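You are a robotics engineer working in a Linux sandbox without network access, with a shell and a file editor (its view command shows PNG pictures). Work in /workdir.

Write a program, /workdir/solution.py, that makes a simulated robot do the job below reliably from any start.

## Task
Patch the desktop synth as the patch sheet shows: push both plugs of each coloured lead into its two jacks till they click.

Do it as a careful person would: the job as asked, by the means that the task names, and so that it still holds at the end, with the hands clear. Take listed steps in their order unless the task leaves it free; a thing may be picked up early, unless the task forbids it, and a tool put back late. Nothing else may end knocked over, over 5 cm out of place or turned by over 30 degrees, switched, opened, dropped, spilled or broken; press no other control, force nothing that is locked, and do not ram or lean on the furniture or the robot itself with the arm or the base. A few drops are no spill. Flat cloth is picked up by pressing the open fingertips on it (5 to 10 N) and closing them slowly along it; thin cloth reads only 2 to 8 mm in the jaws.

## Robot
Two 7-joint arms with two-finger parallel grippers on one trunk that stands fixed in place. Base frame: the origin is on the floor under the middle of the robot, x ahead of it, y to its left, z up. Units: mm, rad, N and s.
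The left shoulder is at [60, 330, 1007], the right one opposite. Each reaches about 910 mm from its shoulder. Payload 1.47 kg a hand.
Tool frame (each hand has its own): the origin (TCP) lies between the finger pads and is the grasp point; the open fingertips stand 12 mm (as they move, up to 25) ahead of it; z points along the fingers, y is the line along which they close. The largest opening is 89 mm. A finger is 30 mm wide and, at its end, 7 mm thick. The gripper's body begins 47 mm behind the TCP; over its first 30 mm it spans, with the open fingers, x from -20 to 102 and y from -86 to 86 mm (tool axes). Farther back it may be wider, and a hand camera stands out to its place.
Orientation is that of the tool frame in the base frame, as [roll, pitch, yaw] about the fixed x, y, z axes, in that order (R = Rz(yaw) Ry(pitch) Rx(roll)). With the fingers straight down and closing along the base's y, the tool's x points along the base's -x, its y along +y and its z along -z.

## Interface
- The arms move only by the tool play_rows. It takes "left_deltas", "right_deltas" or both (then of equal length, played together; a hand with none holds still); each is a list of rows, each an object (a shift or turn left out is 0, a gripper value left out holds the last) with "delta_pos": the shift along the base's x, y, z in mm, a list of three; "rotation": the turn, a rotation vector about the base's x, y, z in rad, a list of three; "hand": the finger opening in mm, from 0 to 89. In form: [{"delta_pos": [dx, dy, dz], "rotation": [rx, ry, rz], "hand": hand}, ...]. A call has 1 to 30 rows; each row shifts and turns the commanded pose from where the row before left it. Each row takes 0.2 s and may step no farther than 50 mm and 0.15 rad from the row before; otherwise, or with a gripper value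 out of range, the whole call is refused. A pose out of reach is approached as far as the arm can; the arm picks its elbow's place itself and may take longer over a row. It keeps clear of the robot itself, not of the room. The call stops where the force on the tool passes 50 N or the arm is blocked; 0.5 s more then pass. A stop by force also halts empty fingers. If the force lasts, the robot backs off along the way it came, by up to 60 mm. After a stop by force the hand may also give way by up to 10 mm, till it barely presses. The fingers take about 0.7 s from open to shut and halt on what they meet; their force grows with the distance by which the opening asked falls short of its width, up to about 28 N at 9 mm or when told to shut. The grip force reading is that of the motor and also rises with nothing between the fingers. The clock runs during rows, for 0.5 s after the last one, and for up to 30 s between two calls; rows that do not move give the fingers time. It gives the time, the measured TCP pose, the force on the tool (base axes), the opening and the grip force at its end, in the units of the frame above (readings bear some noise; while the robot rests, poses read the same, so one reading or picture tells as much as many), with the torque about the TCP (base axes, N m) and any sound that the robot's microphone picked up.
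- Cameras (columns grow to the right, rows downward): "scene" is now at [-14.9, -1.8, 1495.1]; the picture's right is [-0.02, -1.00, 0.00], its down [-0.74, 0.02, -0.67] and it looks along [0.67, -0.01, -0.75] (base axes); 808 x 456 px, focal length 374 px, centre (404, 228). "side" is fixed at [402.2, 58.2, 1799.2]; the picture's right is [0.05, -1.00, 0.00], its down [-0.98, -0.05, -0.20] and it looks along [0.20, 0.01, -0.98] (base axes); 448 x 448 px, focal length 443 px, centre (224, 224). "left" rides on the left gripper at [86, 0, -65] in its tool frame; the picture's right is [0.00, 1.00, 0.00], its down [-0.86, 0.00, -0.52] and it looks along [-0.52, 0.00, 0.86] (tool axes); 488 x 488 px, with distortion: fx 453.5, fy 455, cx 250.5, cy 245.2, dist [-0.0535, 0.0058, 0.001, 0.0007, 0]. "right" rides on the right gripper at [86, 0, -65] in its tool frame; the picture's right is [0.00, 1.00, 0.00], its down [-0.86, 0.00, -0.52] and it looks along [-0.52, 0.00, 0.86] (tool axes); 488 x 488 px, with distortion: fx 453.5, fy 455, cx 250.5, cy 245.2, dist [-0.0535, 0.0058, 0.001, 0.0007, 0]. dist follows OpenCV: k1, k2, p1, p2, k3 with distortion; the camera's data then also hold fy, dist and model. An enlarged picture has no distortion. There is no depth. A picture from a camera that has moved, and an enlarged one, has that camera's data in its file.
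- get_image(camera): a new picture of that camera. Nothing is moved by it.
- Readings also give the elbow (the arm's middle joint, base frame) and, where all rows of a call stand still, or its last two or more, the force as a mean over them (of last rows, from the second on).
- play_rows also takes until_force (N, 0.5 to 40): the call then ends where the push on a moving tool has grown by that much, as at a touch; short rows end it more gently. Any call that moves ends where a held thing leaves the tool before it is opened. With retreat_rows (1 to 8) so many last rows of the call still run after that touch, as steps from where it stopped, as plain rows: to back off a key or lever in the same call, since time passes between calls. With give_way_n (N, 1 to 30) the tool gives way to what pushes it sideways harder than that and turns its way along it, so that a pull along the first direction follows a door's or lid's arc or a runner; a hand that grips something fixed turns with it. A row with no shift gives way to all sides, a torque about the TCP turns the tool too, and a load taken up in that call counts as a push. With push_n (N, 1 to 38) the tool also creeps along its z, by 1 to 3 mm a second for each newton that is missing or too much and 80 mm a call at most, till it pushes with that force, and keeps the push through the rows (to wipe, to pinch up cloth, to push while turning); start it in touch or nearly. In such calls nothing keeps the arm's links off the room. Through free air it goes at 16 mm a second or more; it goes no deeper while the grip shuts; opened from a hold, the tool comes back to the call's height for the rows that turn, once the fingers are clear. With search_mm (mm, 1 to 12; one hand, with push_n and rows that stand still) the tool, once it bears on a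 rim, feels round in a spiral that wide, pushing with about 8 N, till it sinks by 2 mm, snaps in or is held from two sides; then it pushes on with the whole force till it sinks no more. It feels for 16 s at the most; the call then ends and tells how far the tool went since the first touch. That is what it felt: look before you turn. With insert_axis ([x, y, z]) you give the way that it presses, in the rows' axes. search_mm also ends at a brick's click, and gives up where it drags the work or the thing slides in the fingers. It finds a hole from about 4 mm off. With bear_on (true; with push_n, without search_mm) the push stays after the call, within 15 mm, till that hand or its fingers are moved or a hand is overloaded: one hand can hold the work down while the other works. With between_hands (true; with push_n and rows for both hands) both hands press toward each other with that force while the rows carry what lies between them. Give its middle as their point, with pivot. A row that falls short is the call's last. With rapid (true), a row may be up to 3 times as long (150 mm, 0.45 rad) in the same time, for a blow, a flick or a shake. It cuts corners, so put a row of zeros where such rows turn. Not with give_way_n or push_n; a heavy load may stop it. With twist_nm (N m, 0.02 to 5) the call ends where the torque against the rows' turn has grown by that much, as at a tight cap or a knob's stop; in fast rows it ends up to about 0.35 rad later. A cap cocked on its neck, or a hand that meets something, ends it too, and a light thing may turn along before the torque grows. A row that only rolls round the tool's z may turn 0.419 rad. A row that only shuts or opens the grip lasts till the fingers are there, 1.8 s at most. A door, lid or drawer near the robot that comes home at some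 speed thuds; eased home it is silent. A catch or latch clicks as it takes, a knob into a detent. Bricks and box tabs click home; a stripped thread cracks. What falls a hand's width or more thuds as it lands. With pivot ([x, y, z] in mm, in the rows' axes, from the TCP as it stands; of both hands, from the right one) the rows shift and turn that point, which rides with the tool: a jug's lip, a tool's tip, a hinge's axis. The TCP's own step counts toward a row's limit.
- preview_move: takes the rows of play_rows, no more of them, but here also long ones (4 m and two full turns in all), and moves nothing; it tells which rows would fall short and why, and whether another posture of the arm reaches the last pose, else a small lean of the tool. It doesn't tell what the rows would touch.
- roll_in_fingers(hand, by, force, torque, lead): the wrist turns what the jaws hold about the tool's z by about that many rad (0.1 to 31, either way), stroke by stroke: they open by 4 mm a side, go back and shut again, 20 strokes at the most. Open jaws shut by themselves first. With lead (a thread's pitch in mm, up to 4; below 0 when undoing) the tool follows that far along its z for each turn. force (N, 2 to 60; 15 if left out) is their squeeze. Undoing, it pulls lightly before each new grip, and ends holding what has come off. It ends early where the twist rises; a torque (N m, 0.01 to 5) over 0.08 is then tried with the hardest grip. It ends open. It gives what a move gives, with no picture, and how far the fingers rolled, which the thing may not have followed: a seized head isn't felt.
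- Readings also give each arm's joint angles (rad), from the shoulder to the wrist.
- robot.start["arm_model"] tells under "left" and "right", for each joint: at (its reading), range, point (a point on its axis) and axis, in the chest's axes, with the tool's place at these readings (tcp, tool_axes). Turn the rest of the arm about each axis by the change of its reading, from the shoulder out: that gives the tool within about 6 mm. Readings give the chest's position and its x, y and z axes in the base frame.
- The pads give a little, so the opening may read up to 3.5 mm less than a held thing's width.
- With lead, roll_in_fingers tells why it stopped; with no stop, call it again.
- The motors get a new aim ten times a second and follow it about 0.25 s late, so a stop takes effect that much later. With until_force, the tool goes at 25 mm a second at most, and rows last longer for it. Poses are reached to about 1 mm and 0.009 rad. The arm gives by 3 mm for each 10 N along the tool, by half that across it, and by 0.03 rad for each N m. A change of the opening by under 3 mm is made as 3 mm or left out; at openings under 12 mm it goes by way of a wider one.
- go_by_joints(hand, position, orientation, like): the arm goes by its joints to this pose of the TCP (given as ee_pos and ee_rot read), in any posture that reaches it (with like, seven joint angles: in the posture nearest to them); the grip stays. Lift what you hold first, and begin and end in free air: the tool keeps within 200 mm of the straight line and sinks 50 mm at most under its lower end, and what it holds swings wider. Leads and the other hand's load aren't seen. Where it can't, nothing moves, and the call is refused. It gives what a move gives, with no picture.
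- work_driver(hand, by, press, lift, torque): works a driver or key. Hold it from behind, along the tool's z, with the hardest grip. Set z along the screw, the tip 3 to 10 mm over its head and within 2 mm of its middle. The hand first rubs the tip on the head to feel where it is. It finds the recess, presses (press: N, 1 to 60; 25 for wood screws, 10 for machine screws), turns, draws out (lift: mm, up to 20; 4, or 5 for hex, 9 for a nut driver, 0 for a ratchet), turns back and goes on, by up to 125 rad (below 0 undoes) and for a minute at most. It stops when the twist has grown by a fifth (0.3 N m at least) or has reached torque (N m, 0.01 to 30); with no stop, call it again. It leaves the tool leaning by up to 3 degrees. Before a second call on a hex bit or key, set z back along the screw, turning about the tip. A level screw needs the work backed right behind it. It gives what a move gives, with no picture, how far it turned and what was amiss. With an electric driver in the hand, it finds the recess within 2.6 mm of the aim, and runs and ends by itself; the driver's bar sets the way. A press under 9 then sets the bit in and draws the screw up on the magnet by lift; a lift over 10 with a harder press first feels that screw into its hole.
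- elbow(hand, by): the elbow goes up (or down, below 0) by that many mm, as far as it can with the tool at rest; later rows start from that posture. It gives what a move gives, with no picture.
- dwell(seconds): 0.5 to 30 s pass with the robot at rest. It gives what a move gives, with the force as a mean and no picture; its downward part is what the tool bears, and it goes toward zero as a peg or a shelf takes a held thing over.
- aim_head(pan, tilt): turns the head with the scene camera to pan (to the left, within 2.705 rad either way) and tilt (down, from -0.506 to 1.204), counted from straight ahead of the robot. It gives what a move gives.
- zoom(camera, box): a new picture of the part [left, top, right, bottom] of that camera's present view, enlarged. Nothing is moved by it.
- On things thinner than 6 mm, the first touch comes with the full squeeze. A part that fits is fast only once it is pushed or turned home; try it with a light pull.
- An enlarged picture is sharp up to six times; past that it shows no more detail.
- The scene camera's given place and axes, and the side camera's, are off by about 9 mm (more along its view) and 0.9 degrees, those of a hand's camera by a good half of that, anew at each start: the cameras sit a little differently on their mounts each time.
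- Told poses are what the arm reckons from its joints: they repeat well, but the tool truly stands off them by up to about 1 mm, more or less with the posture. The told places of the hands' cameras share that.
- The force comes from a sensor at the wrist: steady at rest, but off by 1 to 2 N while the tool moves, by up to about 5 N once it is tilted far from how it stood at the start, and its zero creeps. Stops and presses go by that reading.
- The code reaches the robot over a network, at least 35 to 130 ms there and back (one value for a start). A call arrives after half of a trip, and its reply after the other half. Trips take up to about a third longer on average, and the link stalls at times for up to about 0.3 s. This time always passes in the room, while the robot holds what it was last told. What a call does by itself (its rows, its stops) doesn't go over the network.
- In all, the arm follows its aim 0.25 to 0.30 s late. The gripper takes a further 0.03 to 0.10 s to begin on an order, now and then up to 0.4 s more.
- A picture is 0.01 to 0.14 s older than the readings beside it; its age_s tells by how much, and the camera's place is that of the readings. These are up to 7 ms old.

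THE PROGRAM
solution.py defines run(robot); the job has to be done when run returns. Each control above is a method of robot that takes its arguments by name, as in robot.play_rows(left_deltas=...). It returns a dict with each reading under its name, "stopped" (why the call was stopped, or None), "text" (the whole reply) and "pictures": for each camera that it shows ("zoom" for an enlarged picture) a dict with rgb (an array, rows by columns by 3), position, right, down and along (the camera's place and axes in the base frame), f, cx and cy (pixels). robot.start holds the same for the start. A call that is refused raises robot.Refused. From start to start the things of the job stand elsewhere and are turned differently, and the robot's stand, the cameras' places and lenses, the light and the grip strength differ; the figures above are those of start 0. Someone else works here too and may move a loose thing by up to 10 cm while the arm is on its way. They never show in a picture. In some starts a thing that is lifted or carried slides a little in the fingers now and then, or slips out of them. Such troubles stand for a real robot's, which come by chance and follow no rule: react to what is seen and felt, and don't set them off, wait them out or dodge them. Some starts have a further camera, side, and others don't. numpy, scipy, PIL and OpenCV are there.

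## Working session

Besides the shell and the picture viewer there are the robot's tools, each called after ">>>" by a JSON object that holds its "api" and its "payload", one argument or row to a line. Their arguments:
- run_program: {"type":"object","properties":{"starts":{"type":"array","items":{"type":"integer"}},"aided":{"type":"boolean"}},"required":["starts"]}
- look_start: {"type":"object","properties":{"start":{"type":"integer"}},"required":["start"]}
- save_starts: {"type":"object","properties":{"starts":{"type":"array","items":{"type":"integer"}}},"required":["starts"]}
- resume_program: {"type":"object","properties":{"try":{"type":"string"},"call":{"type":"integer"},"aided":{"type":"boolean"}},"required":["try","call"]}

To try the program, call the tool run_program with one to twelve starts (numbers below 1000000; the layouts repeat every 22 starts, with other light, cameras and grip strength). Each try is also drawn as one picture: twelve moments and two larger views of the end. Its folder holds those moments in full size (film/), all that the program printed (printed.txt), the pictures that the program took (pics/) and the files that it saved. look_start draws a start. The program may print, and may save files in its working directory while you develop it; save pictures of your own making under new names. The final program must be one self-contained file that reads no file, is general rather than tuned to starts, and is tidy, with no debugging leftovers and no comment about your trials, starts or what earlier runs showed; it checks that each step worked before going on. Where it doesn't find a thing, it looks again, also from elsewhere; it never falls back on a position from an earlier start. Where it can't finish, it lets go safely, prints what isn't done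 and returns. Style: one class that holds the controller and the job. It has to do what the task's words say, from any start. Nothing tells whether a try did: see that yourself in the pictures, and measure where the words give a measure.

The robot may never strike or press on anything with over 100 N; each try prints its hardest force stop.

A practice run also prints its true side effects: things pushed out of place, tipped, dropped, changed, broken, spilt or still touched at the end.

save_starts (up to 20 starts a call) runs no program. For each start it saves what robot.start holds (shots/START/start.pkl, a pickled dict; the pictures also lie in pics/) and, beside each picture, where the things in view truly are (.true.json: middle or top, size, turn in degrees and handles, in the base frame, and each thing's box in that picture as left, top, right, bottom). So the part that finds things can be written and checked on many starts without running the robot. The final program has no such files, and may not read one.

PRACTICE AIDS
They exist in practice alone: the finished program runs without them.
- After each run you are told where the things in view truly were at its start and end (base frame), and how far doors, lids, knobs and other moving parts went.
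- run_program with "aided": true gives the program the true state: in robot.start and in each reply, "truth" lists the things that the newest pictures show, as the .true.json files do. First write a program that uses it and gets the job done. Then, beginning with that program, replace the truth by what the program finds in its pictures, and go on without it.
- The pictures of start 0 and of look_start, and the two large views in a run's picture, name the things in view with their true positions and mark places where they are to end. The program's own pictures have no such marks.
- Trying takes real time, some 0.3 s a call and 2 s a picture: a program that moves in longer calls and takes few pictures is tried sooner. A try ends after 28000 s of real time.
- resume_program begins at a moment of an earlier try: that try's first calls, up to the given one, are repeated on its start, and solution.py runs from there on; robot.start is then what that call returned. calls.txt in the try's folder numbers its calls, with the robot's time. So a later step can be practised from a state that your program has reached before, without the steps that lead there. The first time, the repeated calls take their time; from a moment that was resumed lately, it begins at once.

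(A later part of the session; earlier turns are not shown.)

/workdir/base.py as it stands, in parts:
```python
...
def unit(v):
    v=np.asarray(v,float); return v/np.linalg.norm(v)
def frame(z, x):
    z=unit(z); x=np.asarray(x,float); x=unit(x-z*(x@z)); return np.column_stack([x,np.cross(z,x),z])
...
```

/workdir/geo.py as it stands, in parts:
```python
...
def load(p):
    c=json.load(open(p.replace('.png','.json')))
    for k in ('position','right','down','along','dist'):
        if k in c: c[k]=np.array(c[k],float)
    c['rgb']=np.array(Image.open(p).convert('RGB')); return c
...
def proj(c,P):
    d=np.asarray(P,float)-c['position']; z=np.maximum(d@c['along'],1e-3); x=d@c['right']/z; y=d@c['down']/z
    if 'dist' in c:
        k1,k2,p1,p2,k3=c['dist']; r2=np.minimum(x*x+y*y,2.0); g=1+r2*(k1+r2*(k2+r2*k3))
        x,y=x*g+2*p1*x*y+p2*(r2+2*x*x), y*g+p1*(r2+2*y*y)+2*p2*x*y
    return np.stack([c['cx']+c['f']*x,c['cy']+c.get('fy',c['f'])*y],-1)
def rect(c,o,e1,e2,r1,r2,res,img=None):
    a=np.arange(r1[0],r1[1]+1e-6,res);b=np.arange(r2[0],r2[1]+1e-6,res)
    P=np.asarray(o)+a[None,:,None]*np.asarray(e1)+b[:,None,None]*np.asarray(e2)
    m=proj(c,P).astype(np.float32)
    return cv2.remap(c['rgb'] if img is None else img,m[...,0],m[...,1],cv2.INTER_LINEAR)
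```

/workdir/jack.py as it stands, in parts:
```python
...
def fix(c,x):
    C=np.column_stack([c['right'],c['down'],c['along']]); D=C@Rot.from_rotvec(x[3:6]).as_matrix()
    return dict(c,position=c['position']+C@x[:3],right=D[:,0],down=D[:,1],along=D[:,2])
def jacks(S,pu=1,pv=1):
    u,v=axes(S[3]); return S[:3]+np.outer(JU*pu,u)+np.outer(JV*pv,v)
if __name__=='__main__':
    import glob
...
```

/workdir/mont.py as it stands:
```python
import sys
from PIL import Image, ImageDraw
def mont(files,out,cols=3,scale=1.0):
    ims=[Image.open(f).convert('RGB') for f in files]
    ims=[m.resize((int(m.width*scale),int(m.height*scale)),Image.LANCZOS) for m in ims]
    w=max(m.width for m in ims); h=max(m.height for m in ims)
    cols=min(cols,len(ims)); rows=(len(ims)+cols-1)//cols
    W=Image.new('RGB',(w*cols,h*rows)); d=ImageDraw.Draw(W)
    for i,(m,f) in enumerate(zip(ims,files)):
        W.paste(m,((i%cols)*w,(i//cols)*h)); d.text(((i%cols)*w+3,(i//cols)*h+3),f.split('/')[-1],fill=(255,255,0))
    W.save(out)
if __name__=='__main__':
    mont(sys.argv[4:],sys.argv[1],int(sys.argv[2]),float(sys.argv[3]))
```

>>> {"api": "run_program", "payload": {
  "starts": [0]
}}

```text
start 0: the program ran to its end; ended at 118 s after 89 calls; force stops 1, the hardest at 96 N; side effects: none; picture: runs/007_start0/film.png
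truly, at the start (base frame, mm): red patch lead middle [769.0, -237.0, 733.0]; red patch plug middle [682.0, -211.0, 737.0], turned -45.0 degrees; red patch plug middle [680.0, -255.0, 737.0], turned 68.0 degrees; orange patch lead middle [820.0, 361.0, 733.0]; orange patch plug middle [733.0, 390.0, 737.0], turned -66.0 degrees; orange patch plug middle [730.0, 346.0, 737.0], turned 21.0 degrees; yellow patch lead middle [567.0, -243.0, 733.0]; yellow patch plug middle [583.0, -153.0, 737.0], turned -12.0 degrees; yellow patch plug middle [539.0, -157.0, 737.0], turned -41.0 degrees; green patch lead middle [586.0, 274.0, 733.0]; green patch plug middle [537.0, 197.0, 737.0], turned -2.0 degrees; green patch plug middle [579.0, 184.0, 737.0], turned 146.0 degrees; blue patch lead middle [810.0, 272.0, 733.0]; blue patch plug middle [721.0, 286.0, 737.0], turned -68.0 degrees; blue patch plug middle [725.0, 242.0, 737.0], turned 78.0 degrees; purple patch lead middle [541.0, -117.0, 733.0]
truly, at the end (base frame, mm): red patch lead middle [769.0, -237.0, 733.0]; red patch plug middle [682.0, -211.0, 737.0], turned -45.0 degrees; red patch plug middle [680.0, -255.0, 737.0], turned 68.0 degrees; orange patch lead middle [820.0, 361.0, 733.0]; orange patch plug middle [733.0, 390.0, 737.0], turned -66.0 degrees; orange patch plug middle [730.0, 346.0, 737.0], turned 21.0 degrees; yellow patch lead middle [567.0, -243.0, 733.0]; yellow patch plug middle [583.0, -153.0, 737.0], turned -28.0 degrees; yellow patch plug middle [539.0, -157.0, 737.0], turned -49.0 degrees; green patch lead middle [700.0, -27.0, 799.0]; green patch plug middle [665.0, 40.0, 796.0], turned 81.0 degrees; green patch plug middle [610.0, -19.0, 755.0], turned 119.0 degrees; blue patch lead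 middle [810.0, 272.0, 733.0]; blue patch plug middle [721.0, 286.0, 737.0], turned -68.0 degrees; blue patch plug middle [725.0, 242.0, 737.0], turned 78.0 degrees; purple patch lead middle [541.0, -117.0, 733.0]
e on the tool changed by as much as was asked; the commanded pose now lies on the row's line, as far along as the tool got
[3, 0, 0] [ 2.7 -0.8 33.7] [ 2.7 -0.4 21.5] [0.2, 0.4, 0.2] None
[-3, 0, 0] [-2.4  0.6 34.3] [-2.   0.4 28.4] [0.3, 0.3, 0.9] stopped in row 7 (left hand): the force on the tool changed by as much as was asked; the commanded pose now lies on the row's line, as far along as the tool got
[0, 4.5, 0] [ 0.7  4.4 34.3] [ 0.5  4.  28.5] [0.2, 0.3, 0.9] stopped in row 7 (left hand): the force on the tool changed by as much as was asked; the commanded pose now lies on the row's line, as far along as the tool got
search 96.4 [658.1, 42.1, 850.9] [3.1, 1.4, 7.4] [0.04, -0.18, -0.02] 14.1 27.6 ['the left tool went since the first touch: [-0.3, -6.1, -3.5]']
[ 1.1 -3.5 24.7]
in [ 1.3 -3.7 24.6] 97.7 [658.3, 41.9, 850.8] [1.9, 2.3, 10.1] [0.13, -0.08, 0.0] 14.1 28.1 []
in [ 1.6 -3.9 24.4] 98.9 [658.6, 41.7, 850.6] [2.5, 2.7, 12.2] [0.11, -0.15, -0.01] 14.1 28.1 []
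in [ 2.8 -4.3 23.9] 100.0 [659.8, 41.3, 850.1] [3.3, 2.6, 13.9] [0.1, -0.22, -0.01] 14.1 27.9 []
in [ 3.1 -4.4 23.6] 101.2 [660.1, 41.2, 849.8] [4.3, 2.0, 16.1] [0.09, -0.28, -0.01] 14.1 27.9 []
in [ 3.5 -4.8 23.2] 102.3 [660.5, 40.8, 849.4] [4.5, 2.0, 17.0] [0.08, -0.3, -0.01] 14.1 27.5 []
in [ 4.7 -5.3 22.8] 103.5 [661.7, 40.3, 849.0] [5.2, 1.6, 18.5] [0.08, -0.34, 0.0] 14.1 27.8 []
in [ 5.  -5.5 22.4] 104.6 [662.0, 40.1, 848.6] [6.6, 0.9, 19.8] [0.06, -0.41, -0.02] 14.1 27.8 []
in [ 5.4 -5.9 21.8] 105.8 [662.4, 39.7, 848.0] [7.2, 0.8, 21.6] [0.04, -0.43, -0.03] 14.1 28.0 []
in [ 6.3 -5.8 20.9] 106.9 [663.3, 39.8, 847.1] [8.3, 0.1, 22.4] [-0.03, -0.49, -0.04] 14.1 27.8 []
in [ 7.3 -6.1 19.8] 108.1 [664.3, 39.5, 846.0] [9.8, -0.6, 22.9] [-0.03, -0.55, -0.02] 14.1 27.5 []
in [ 7.6 -6.  17.2] 109.2 [664.6, 39.6, 843.4] [10.0, -0.8, 23.3] [-0.03, -0.54, -0.03] 14.1 28.4 []
in [ 7.7 -6.  16.8] 110.4 [664.7, 39.6, 843.0] [10.6, -0.6, 24.5] [-0.03, -0.57, -0.02] 14.1 27.7 []
in [-4.8 -3.8 -8.1] 111.5 [652.2, 41.8, 818.1] [0.1, 0.5, 0.3] [-0.05, 0.03, -0.02] 13.4 27.8 ['stops so far: 1, the hardest at 96 N', 'stopped in row 3 (left hand): the force on the tool passed its limit at 96 N (the readings are from after the stop); the commanded pose is now the measured one']
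 113.4 [652.6, 41.0, 819.8] [0.1, 0.2, 0.2] [-0.01, 0.01, -0.01] 22.4 0.0 ['stops so far: 1, the hardest at 96 N']
 115.3 [601.2, 59.6, 926.7] [0.3, 0.3, 0.4] [-0.01, 0.06, -0.03] 22.4 0.1 ['stops so far: 1, the hardest at 96 N']
```

```bash
cd /workdir; R=runs/007_start0; head -22 $R/printed.txt | cut -c1-150; ls $R/pics/*.png | tr '\n' ' '; python3 - <<'EOF'
from geo import *
from base import *
import glob,re
R='runs/007_start0/'
fs=sorted(glob.glob(R+'pics/*zoom.png'))
cam=np.array([-15,-2,1495.]); p=np.array([520,60,1000.]); d=unit(p-cam); z=unit(np.cross(d,[0,0,1]))
out=[]
for f,Rm,ax in ((fs[0],frame(z,-d),1),(fs[1],frame(z,np.cross(z,d)),0)):
    im=rect(load(f),p,z,Rm[:,ax],(-280,50),(-130,130),0.4).copy()
    for s in range(-280,51,20):
        x=int((s+280)/0.4); cv2.line(im,(x,0),(x,10),(255,255,0),1); cv2.putText(im,str(s),(x-10,22),0,0.35,(255,255,0))
        for t in range(-120,121,20): cv2.circle(im,(x,int((t+130)/0.4)),1,(255,0,0),-1)
    for t in range(-120,121,20): cv2.putText(im,str(t),(0,int((t+130)/0.4)+4),0,0.35,(255,255,0))
    out.append(im)
Image.fromarray(np.hstack(out)).save('v/a.png')
import mont
mont.mont([f for f in sorted(glob.glob(R+'pics/*.png'))[8:] if 'scene' not in f][:-1],'v/b.png',5,0.7)
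EOF
```

```text
(array([ 519.1,   59.4, 1000.4]), array([[-0.73085545, -0.67308296,  0.11317965],
       [-0.08485981, -0.07492664, -0.99357174],
       [ 0.67723638, -0.73576173, -0.00235715]]))
(array([520.2,  59.7, 999.8]), array([[ 0.66895061, -0.7337895 ,  0.11856668],
       [ 0.07727025, -0.08999802, -0.99293991],
       [ 0.73927965,  0.67338943, -0.00350413]]))
touch [545.78619038 227.37906383 755.71486036] 20.3 [545.5, 227.6, 755.2] [-0.3, -0.2, 1.6] [0.11, -0.05, 0.06] 23.7 0.0 ["stopped in row 6 (left hand
grip 22.0 [545.3, 227.8, 756.2] [-0.8, -0.1, 1.3] [0.16, -0.08, 0.07] 14.1 27.6 []
shoulder in tool [ 0.04430414  0.         42.33424923]
 28.8 [482.0, -74.7, 1008.0] [0.5, 0.1, -0.1] [0.0, 0.09, -0.01] 14.1 28.4 []
[2.791, -0.262, -1.874, 1.946, -0.693, 0.799, -2.211]
[0, 2, 0] [-0.   2.7 33.9] [ 0.3  2.2 27.8] [0.9, -0.2, 0.3] stopped in row 7 (left hand): the force on the tool changed by as much as was asked; the 
[0, -2, 0] [ 0.5 -3.2 34.5] [ 0.6 -2.5 28.4] [0.0, 0.6, 0.6] stopped in row 7 (left hand): the force on the tool changed by as much as was asked; the 
[2, 0, 0] [ 2.   0.2 34.3] [ 2.2 -0.1 21.8] [0.0, 0.3, 0.1] None
[-2, 0, 0] [-2.2  0.2 33.5] [-1.2  0.1 28.1] [0.6, 0.2, 0.6] stopped in row 7 (left hand): the force on the tool changed by as much as was asked; the 
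[0, 3, 0] [-0.1  3.  34.9] [ 0.4  2.  27.9] [0.7, -0.3, 0.3] stopped in row 8 (left hand): the force on the tool changed by as much as was asked; the 
[0, -3, 0] [-0.8 -3.  34.8] [ 0.2 -3.  28.3] [0.3, 0.7, 0.9] stopped in row 8 (left hand): the force on the tool changed by as much as was asked; the 
[3, 0, 0] [ 2.7 -0.8 33.7] [ 2.7 -0.4 21.5] [0.2, 0.4, 0.2] None
[-3, 0, 0] [-2.4  0.6 34.3] [-2.   0.4 28.4] [0.3, 0.3, 0.9] stopped in row 7 (left hand): the force on the tool changed by as much as was asked; the 
[0, 4.5, 0] [ 0.7  4.4 34.3] [ 0.5  4.  28.5] [0.2, 0.3, 0.9] stopped in row 7 (left hand): the force on the tool changed by as much as was asked; the
search 96.4 [658.1, 42.1, 850.9] [3.1, 1.4, 7.4] [0.04, -0.18, -0.02] 14.1 27.6 ['the left tool went since the first touch: [-0.3, -6.1, -3.5]']
[ 1.1 -3.5 24.7]
runs/007_start0/pics/000_left.png runs/007_start0/pics/000_right.png runs/007_start0/pics/000_scene.png runs/007_start0/pics/000_side.png runs/007_start0/pics/004_scene.png runs/007_start0/pics/005_zoom.png runs/007_start0/pics/007_scene.png runs/007_start0/pics/008_zoom.png runs/007_start0/pics/016_left.png runs/007_start0/pics/017_zoom.png runs/007_start0/pics/021_right.png runs/007_start0/pics/022_zoom.png runs/007_start0/pics/026_right.png runs/007_start0/pics/029_right.png runs/007_start0/pics/076_left.png runs/007_start0/pics/077_right.png runs/007_start0/pics/078_zoom.png runs/007_start0/pics/094_left.png runs/007_start0/pics/095_right.png runs/007_start0/pics/096_zoom.png runs/007_start0/pics/101_left.png runs/007_start0/pics/102_right.png runs/007_start0/pics/104_scene.png runs/007_start0/pics/105_zoom.png 
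```

View /workdir/v/a.png

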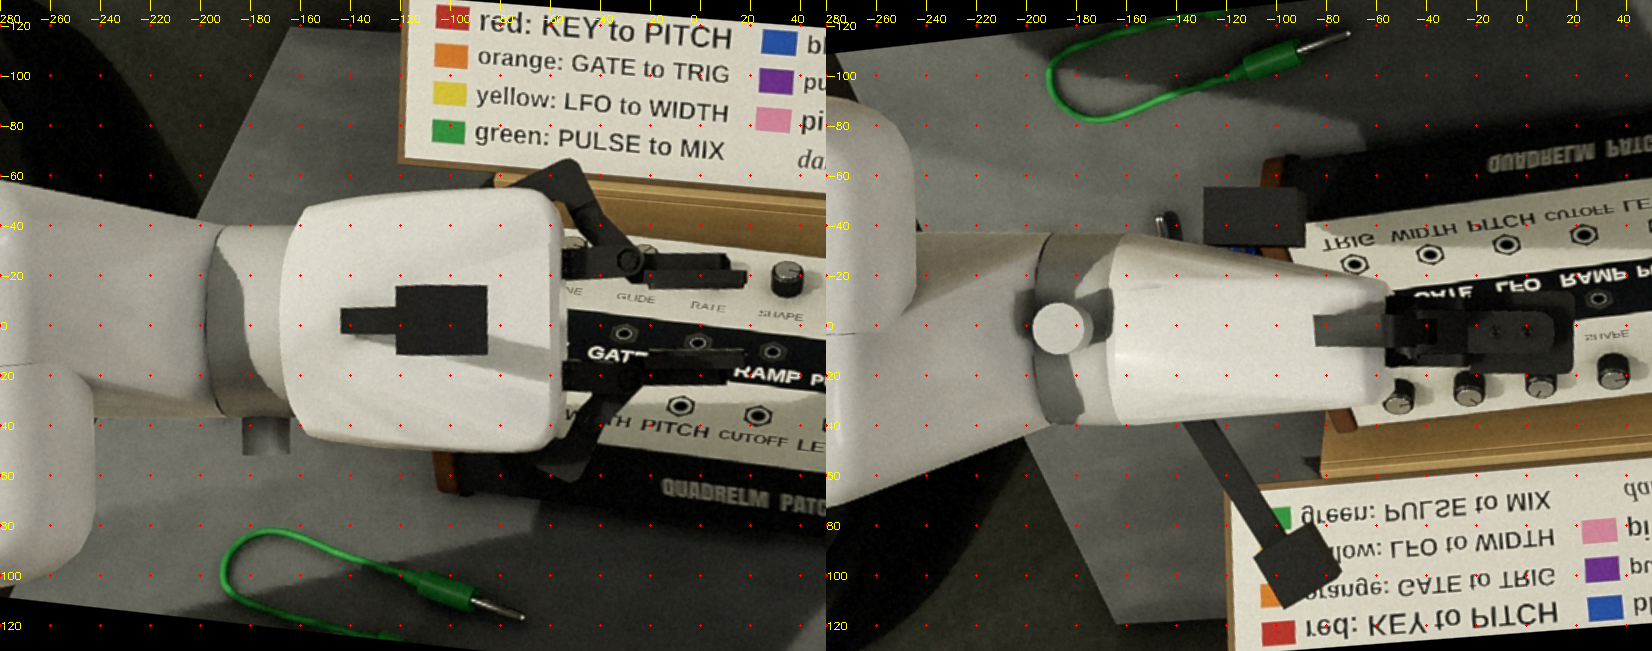

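View /workdir/v/b.png

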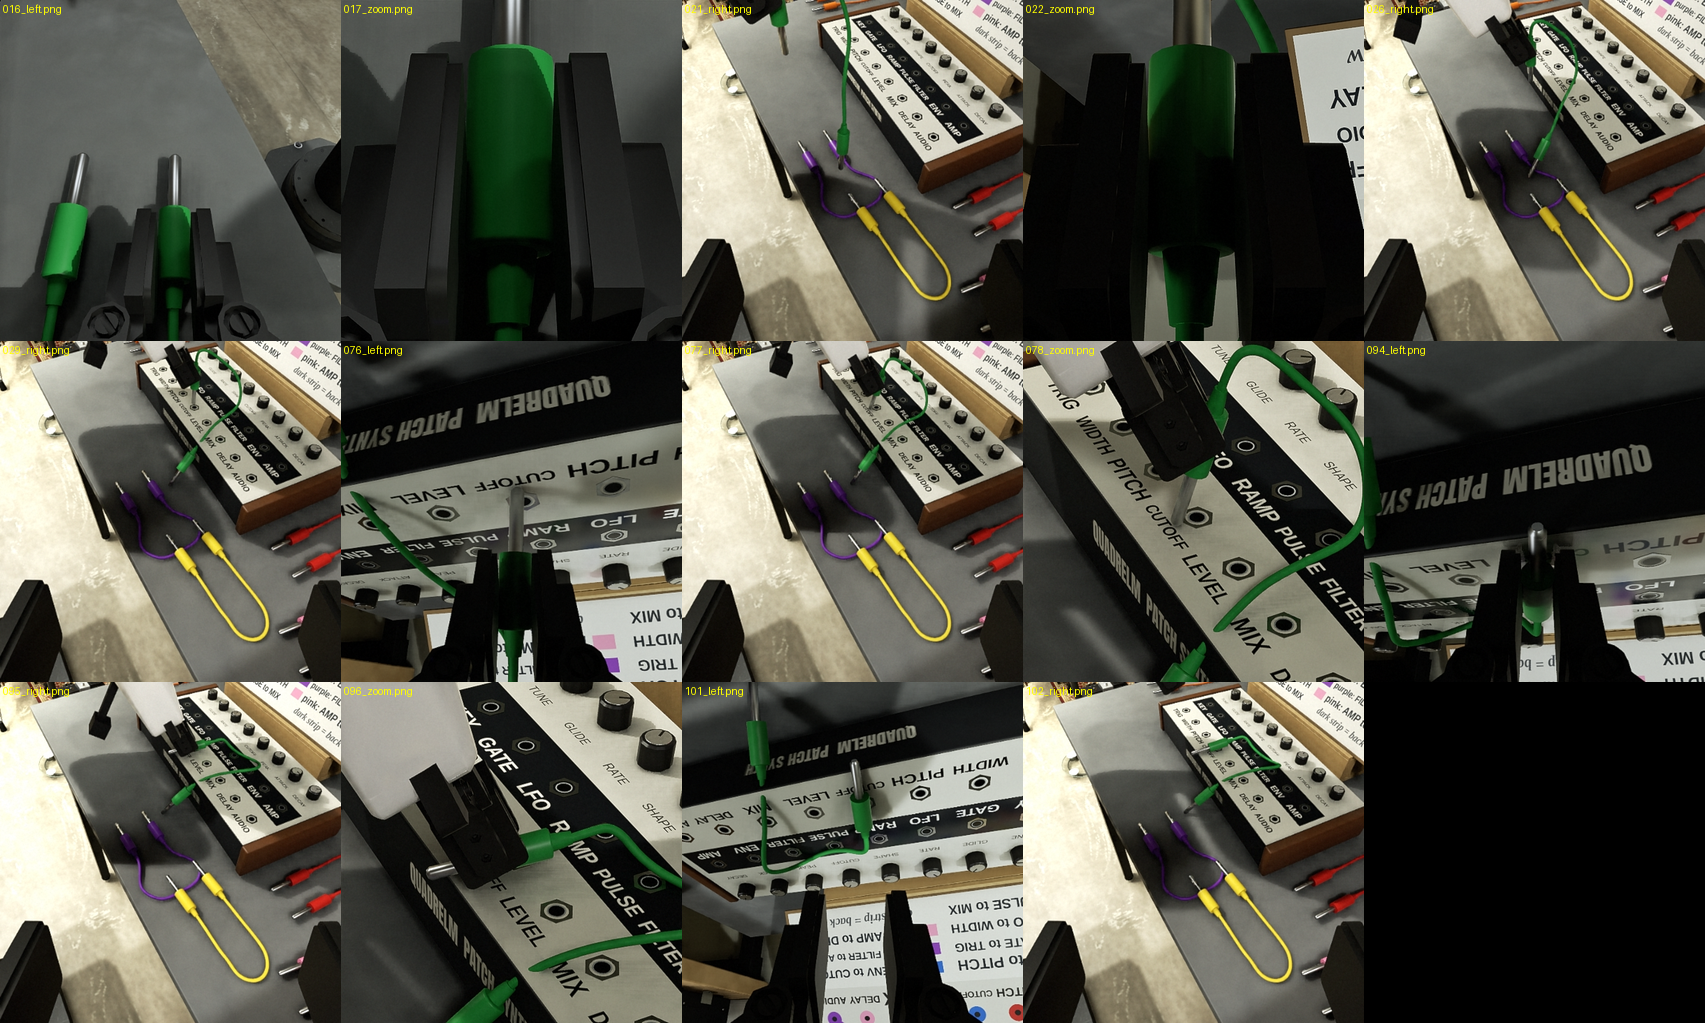

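```bash
cd /workdir; python3 - <<'EOF'
from geo import *
R='runs/007_start0/pics/'
o=[]
for n in ('017_zoom','022_zoom','076_left'):
    a=load(R+n+'.png')['rgb']
    if 'left' in n: a=cv2.resize(a[190:470,110:390],(488,488),interpolation=cv2.INTER_CUBIC)
    g=(255*(a/255.)**0.45).astype(np.uint8)
    f=cv2.GaussianBlur(a.astype(np.float32),(0,0),1.0); ch=np.clip(f[...,1]-f[...,[0,2]].max(2),0,255)
    o.append(np.vstack([g,np.dstack([(255*(ch/100).clip(0,1)**0.4).astype(np.uint8)]*3)]))
Image.fromarray(np.hstack(o)).save('v/a.png')
EOF
```

```text
(no output)
```

View /workdir/v/a.png

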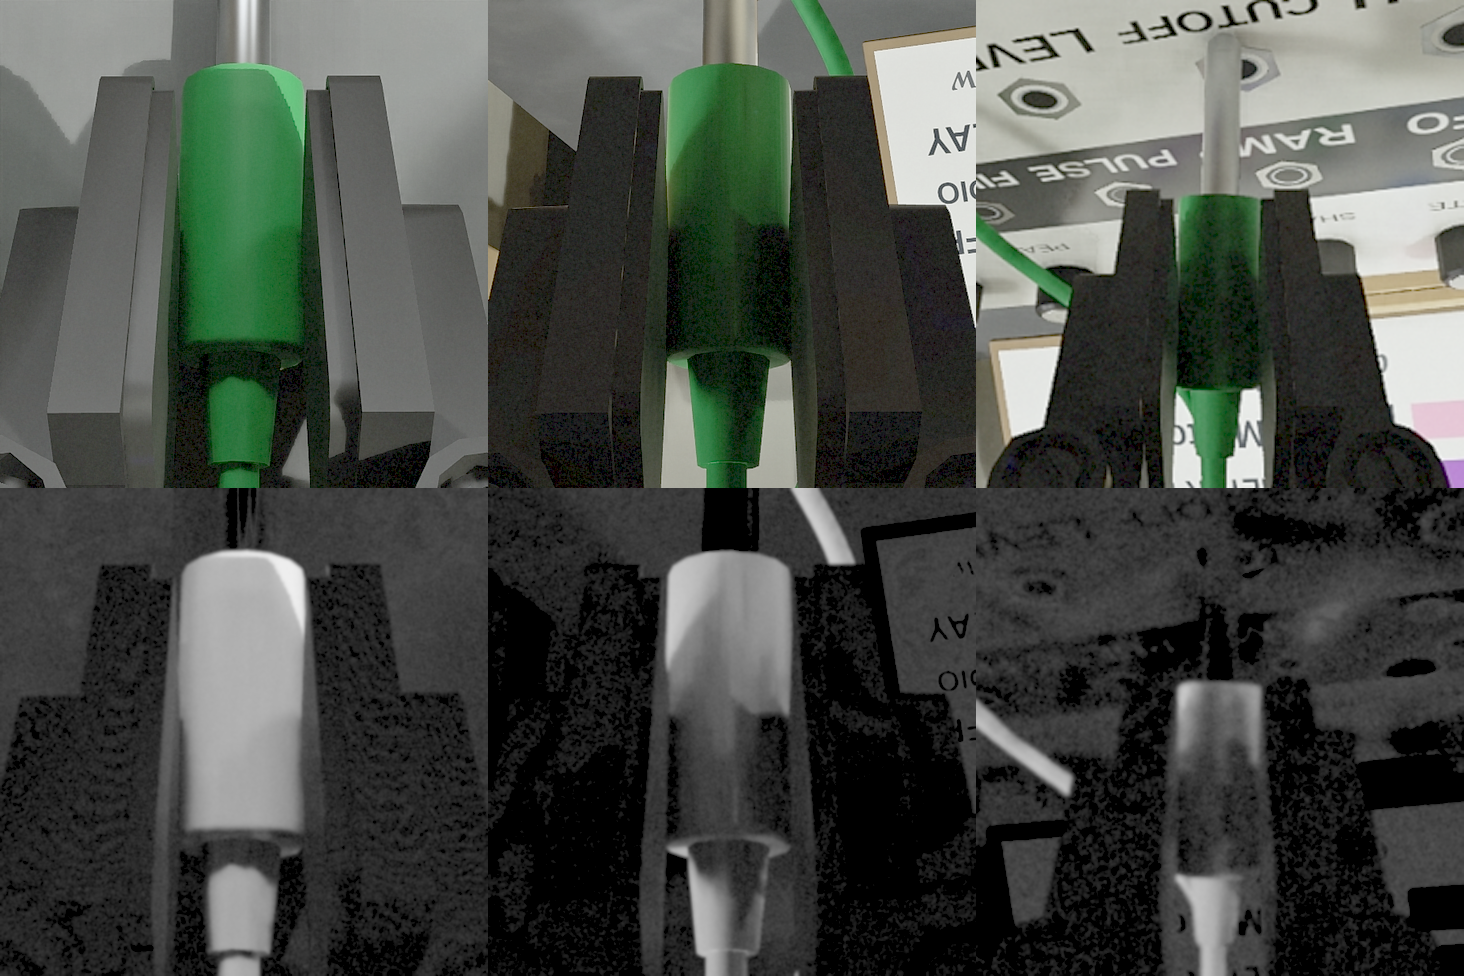

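```bash
cd /workdir; cat > plug.py <<'EOF'
from jack import *
from base import unit, frame
from scipy.ndimage import gaussian_filter1d
HUES={'red':(-6,10,.68),'orange':(14,40,.72),'yellow':(41,66,.5),'green':(105,155,.33),'blue':(200,236,.5),'purple':(252,292,.4),'pink':(-52,-3,.24)}
def prep(c):
    im=cv2.GaussianBlur(c['rgb'].astype(np.float32),(0,0),0.7)+1
    mx=im.max(2); g=(im.min(2)>0.72*mx)&(mx>30)&(mx<235)
    if g.sum()>500: im/=np.median(im[g]/im[g].mean(1,keepdims=True),0)
    hsv=cv2.cvtColor(im,cv2.COLOR_RGB2HSV); hsv[...,0]=(hsv[...,0]+60)%360-60
    c['im']=im; c['hsv']=hsv; return c
def chroma(c,col):
    lo,hi,s=HUES[col]; H,S,V=cv2.split(c['hsv'])
    off=np.maximum(lo-H,H-hi)
    return (S*V*np.clip(1-off/8,0,1)).astype(np.float32)
def mask(c,col):
    lo,hi,s=HUES[col]; H,S,V=cv2.split(c['hsv'])
    return (H>lo)&(H<hi)&(S>s)&(S*V>10)&((S<0.68)|(col!='pink'))
DIM=dict(r=7.,L=30.,c0=4.3,c1=3.0,cl=10.,pr=3.1,pl=30.)
def outline(eye,p,a,D=DIM):
    """silhouette points and outward directions; p is the shoulder"""
    w=eye-p; n=w-a*(w@a); d=np.linalg.norm(n); n/=d; t=np.cross(a,n); h=w@a
    P=[];N=[]
    def side(s,r):
        for sg in (-1,1):
            e=n*(r/d)+sg*t*np.sqrt(1-(r/d)**2); P.append(p+a*s+e*r); N.append(sg*t)
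    for s in np.linspace(-D['L']+2,-2,7): side(s,D['r'])
    for f in (0.45,0.75): side(-D['L']-f*D['cl'],D['c0']+f*(D['c1']-D['c0']))
    def rim(s,r,out,lats):
        near=-1 if (h-s)*out>0 else 1
        for l in lats:
            P.append(p+a*s+t*l+n*near*np.sqrt(r*r-l*l)); N.append(a*out)
    rim(0,D['r'],1,(-5.8,-5,-4.2,4.2,5,5.8)); rim(-D['L'],D['r'],-1,(-6,-5.3,5.3,6))
    return np.array(P),np.array(N)
def edges(c,img,P,N,reach):
    q=proj(c,P); n=proj(c,P+N)-q; sc=c['f']/np.mean((P-c['position'])@c['along'])
    n/=np.linalg.norm(n,axis=1,keepdims=True); t=n[:,::-1]*[1,-1]
    s=np.arange(-reach*sc-2,reach*sc+2.01,0.5); w=np.linspace(-0.4,0.4,5)*sc
    m=(q[:,None,None]+n[:,None,None]*s[None,:,None,None]+t[:,None,None]*w[None,None,:,None]).astype(np.float32).reshape(len(q),-1,2)
    pr=cv2.remap(img,m[...,0],m[...,1],cv2.INTER_LINEAR,borderMode=cv2.BORDER_REPLICATE).reshape(len(q),len(s),-1).mean(2)
    pr=gaussian_filter1d(pr,1.0,axis=1); k=max(3,int(0.6*sc))
    ins=np.array([np.roll(pr,i,1) for i in range(1,k+1)]).mean(0); outs=np.array([np.roll(pr,-i,1) for i in range(1,k+1)]).mean(0)
    g=(ins-outs)/(ins+outs+8); g[:,:k]=0; g[:,-k:]=0
    gr=-np.gradient(pr,axis=1)*np.clip(g,0,1)
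    i=(gr*np.exp(-0.5*(s/(reach*sc))**2)).argmax(1).clip(1,len(s)-2); r=np.arange(len(q))
    a,b,d=gr[r,i-1],gr[r,i],gr[r,i+1]; off=s[i]+0.25*np.clip((a-d)/np.minimum(a-2*b+d,-1e-6),-1,1)
    return q+n*off[:,None],n,np.clip(g[r,i]*2.5-0.3,0,1),sc
def fit(views,col,p,a,prior=None,reaches=(3,2,1.2,0.8),D=DIM):
    imgs=[chroma(c,col) for c in views]
    for reach in reaches:
        E=[edges(c,img,*outline(c['position'],p,a,D),reach) for c,img in zip(views,imgs)]
        F=frame(a,[0.3,0.5,0.8])
        def pose(x):
            b=unit(a+F[:,:2]@x[3:]/30); return p-a*15+x[:3]+b*15,b
        def res(x):
            pp,aa=pose(x); r=[]
            for c,(q,n,w,sc) in zip(views,E):
                e=((proj(c,outline(c['position'],pp,aa,D)[0])-q)*n).sum(1)/sc/(0.12*reach)
                r.append(w*e/(1+e*e)**0.25)
            return np.concatenate(r+[x*0.02]+([prior(pp,aa)] if prior else []))
        x=np.zeros(5)
        for _ in range(3):
            r0=res(x); J=np.array([res(x+d)-r0 for d in np.eye(5)*1e-3]).T/1e-3; x-=np.linalg.lstsq(J,r0,rcond=None)[0]*0.8
        p,a=pose(x)
    err=[((proj(c,outline(c['position'],p,a,D)[0])-q)*n).sum(1)/sc for c,(q,n,w,sc) in zip(views,E)]
    return p,a,err,E
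if __name__=='__main__':
    np.set_printoptions(precision=2,suppress=True,linewidth=170)
    X=np.r_[-0.36,1.08,-4.34,np.radians([-0.33,0.37,0.16])]
    M=np.column_stack([[0,1,0],[-0.8567,0,-0.5158],[-0.5158,0,0.8567]])
    out=[]
    for f,th,sh in (('007_start0/pics/016_left',27,42.3),('007_start0/pics/017_zoom',27,42.3),('007_start0/pics/022_zoom',27,42.3),('006_start0/pics/008_left',35,38),('006_start0/pics/009_zoom',35,38),('006_start0/pics/024_zoom',35,38)):
        c=load('runs/'+f+'.png'); cw=fix(c,X)
        c=dict(c,position=np.array([86.,0,-65]),right=M[:,0],down=M[:,1],along=M[:,2]); c=prep(fix(c,X))
        a=np.array([np.sin(np.radians(th)),0,np.cos(np.radians(th))])
        p,a,err,E=fit([c],'green',np.array([0.5,0,sh]),a)
        print(f,p,np.degrees(np.arctan2(a[0],a[2])).round(2),np.degrees(a[1]).round(2),'tip',p+30*a); print('   ',err[0])
        im=cv2.resize((255*(c['rgb']/255.)**0.6).astype(np.uint8),None,fx=1,fy=1)
        for q,w in zip(E[0][0],E[0][2]): cv2.circle(im,tuple(np.rint(q).astype(int)),1,(255,int(255*(1-w)),0),-1)
        for q in proj(c,[p+a*30,p-a*40]): cv2.circle(im,tuple(np.rint(q).astype(int)),2,(255,0,255),-1)
        out.append(im)
    Image.fromarray(np.vstack([np.hstack(out[:3]),np.hstack(out[3:])])).save('v/a.png')
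EOF
python3 plug.py
```

```text
007_start0/pics/016_left [-4.68  0.72 47.37] 34.08 1.64 tip [12.12  1.58 72.21]
    [ 0.88  0.09  0.67  0.27  0.46  0.43 -0.51  0.28 -0.71  0.12 -0.76 -0.16 -0.8   0.03  0.8  -0.2  -0.08 -0.45 -0.12 -0.11 -0.13  0.    0.06  0.16 -0.08  0.04  0.25 -0.06]
007_start0/pics/017_zoom [-0.22  0.12 40.9 ] 31.47 0.68 tip [15.45  0.48 66.48]
    [ 0.92  0.43  0.88  0.57  0.85  0.64  0.24  0.45  0.02  0.2  -0.   -0.    0.02 -0.03  0.56  0.05  0.42  0.01  0.11  0.02 -0.02 -0.   -0.02 -0.03  0.45 -0.15 -0.11 -0.11]
007_start0/pics/022_zoom [-1.27 -0.17 41.62] 26.69 0.24 tip [12.21 -0.05 68.42]
    [-0.26  0.26 -0.19 -0.06 -0.01 -0.43  0.75  0.28  0.15  0.03 -0.01 -0.06  0.01  0.03 -0.03  0.01 -0.06 -0.05  0.01 -0.01  0.04  0.04 -0.05 -0.21 -0.03 -0.03  0.03  0.03]
006_start0/pics/008_left [ 1.16  0.12 35.43] 40.67 0.53 tip [20.71  0.4  58.18]
    [ 0.94  0.58  0.92  0.73  0.92  0.73  0.9   0.59  0.18  0.45  0.02  0.27  0.01 -0.02  0.42  0.03  0.19 -0.01 -0.01 -0.1  -0.15 -0.02  0.02  0.11 -0.   -0.06 -0.03 -0.03]
006_start0/pics/009_zoom [-0.77  0.08 36.85] 33.87 0.7 tip [15.95  0.44 61.76]
    [ 0.88  0.59  0.87  0.68  0.85  0.69  0.84  0.53  0.16  0.41  0.04  0.21  0.01 -0.02 -0.1   0.02  0.36 -0.04 -0.05 -0.02 -0.02  0.05  0.02 -0.01 -0.04  0.03 -0.   -0.06]
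006_start0/pics/024_zoom [ 0.65  0.07 34.45] 31.87 3.84 tip [16.45  2.08 59.87]
    [-0.   -0.06 -0.19 -0.03 -0.08  0.12 -0.46  0.46  0.61  0.    0.05  0.02 -0.04 -0.03  0.28  0.59  0.13 -0.02  0.01 -0.01  0.    0.5  -0.81 -0.38  1.11  1.11  1.13  1.12]
```

View /workdir/v/a.png

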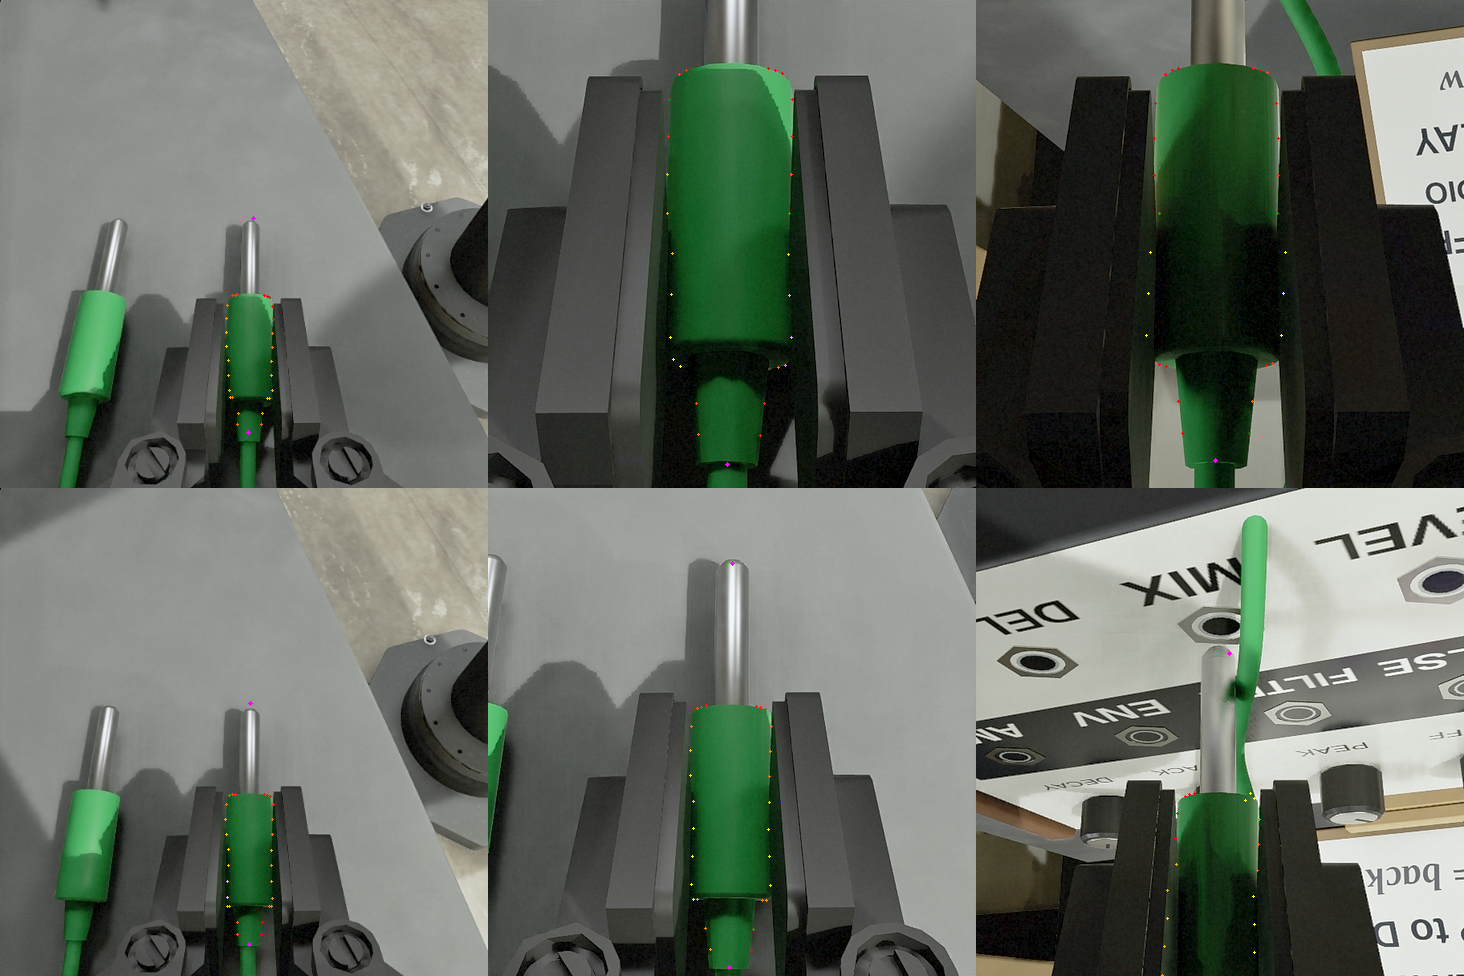

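```bash
cd /workdir; ls; wc -l *.py; cat base.py base2.py
```

```text
base.py
base2.py
colstat.py
geo.py
jack.py
kin.py
mont.py
pics
plug.py
runs
shots
solution.py
start0
v
   26 base.py
   18 base2.py
   26 colstat.py
   29 geo.py
   53 jack.py
   32 kin.py
   13 mont.py
   81 plug.py
   86 solution.py
  364 total
import numpy as np, cv2, time, pickle
from scipy.spatial.transform import Rotation as Rot

def rpy(r): return Rot.from_euler('xyz', r).as_matrix()
def unit(v):
    v=np.asarray(v,float); return v/np.linalg.norm(v)
def frame(z, x):
    z=unit(z); x=np.asarray(x,float); x=unit(x-z*(x@z)); return np.column_stack([x,np.cross(z,x),z])
class B:
    def __init__(s, robot):
        s.r=robot; s.last=robot.start
    def pose(s,h): return np.array(s.last[h+'_ee_pos'],float), rpy(s.last[h+'_ee_rot'])
    def rows(s,h,p,R,hand=None,step=40,astep=0.12):
        p0,R0=s.pose(h); d=np.asarray(p,float)-p0; w=Rot.from_matrix(R@R0.T).as_rotvec()
        n=int(max(1,np.ceil(np.linalg.norm(d)/step),np.ceil(np.linalg.norm(w)/astep)))
        rows=[{'delta_pos':(d/n).tolist(),'rotation':(w/n).tolist()} for _ in range(n)]
        if hand is not None: rows[0]['hand']=hand
        return rows
    def go(s,h,p,R=None,hand=None,step=40,astep=0.12,**k):
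        if R is None: R=s.pose(h)[1]
        rows=s.rows(h,p,R,hand,step,astep)
        for i in range(0,len(rows),30):
            s.last=s.r.play_rows(**{h+'_deltas':rows[i:i+30]},**k)
        return s.last
    def grip(s,h,w):
        s.last=s.r.play_rows(**{h+'_deltas':[{'hand':w}]}); return s.last
UP=np.array([0,0,1.])
def zoom_at(robot,cam,p,half):
    c=robot.get_image(camera=cam)['pictures'][cam]
    d=np.asarray(p,float)-c['position']; z=d@c['along']
    u=c['cx']+c['f']*(d@c['right'])/z; v=c['cy']+c['f']*(d@c['down'])/z; h=c['f']*half/z
    H,W=c['rgb'].shape[:2]
    cl=lambda a,m:int(min(max(a,0),m))
    return robot.zoom(camera=cam,box=[cl(u-h*W/H,W-20),cl(v-h,H-20),cl(u+h*W/H,W),cl(v+h,H)])
def brief(b,h,tag=''):
    r=b.last
    extra=[l for l in r['text'].split('\n') if not any(l.startswith(k) for k in ('time_s','left_','right_','chest','head','left joints','right joints'))]
    print(tag,r['time_s'],r[h+'_ee_pos'],r[h+'_wrist_force'],r[h+'_ft_torque'],r[h+'_width'],r[h+'_finger_force'],extra)
def tool(a,side,th):
    # a: pin direction, side: direction (normal to a) in which the gripper body leans
    return frame(a*np.cos(th)-side*np.sin(th),a*np.sin(th)+side*np.cos(th))
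def jack(k,row):
    y=np.radians(-4.186); v=np.array([np.cos(y),np.sin(y),0]); u=np.array([v[1],-v[0],0])
    return np.array([673.58,18.34,788.5])+u*(k-3.5)*42+v*50*row
```

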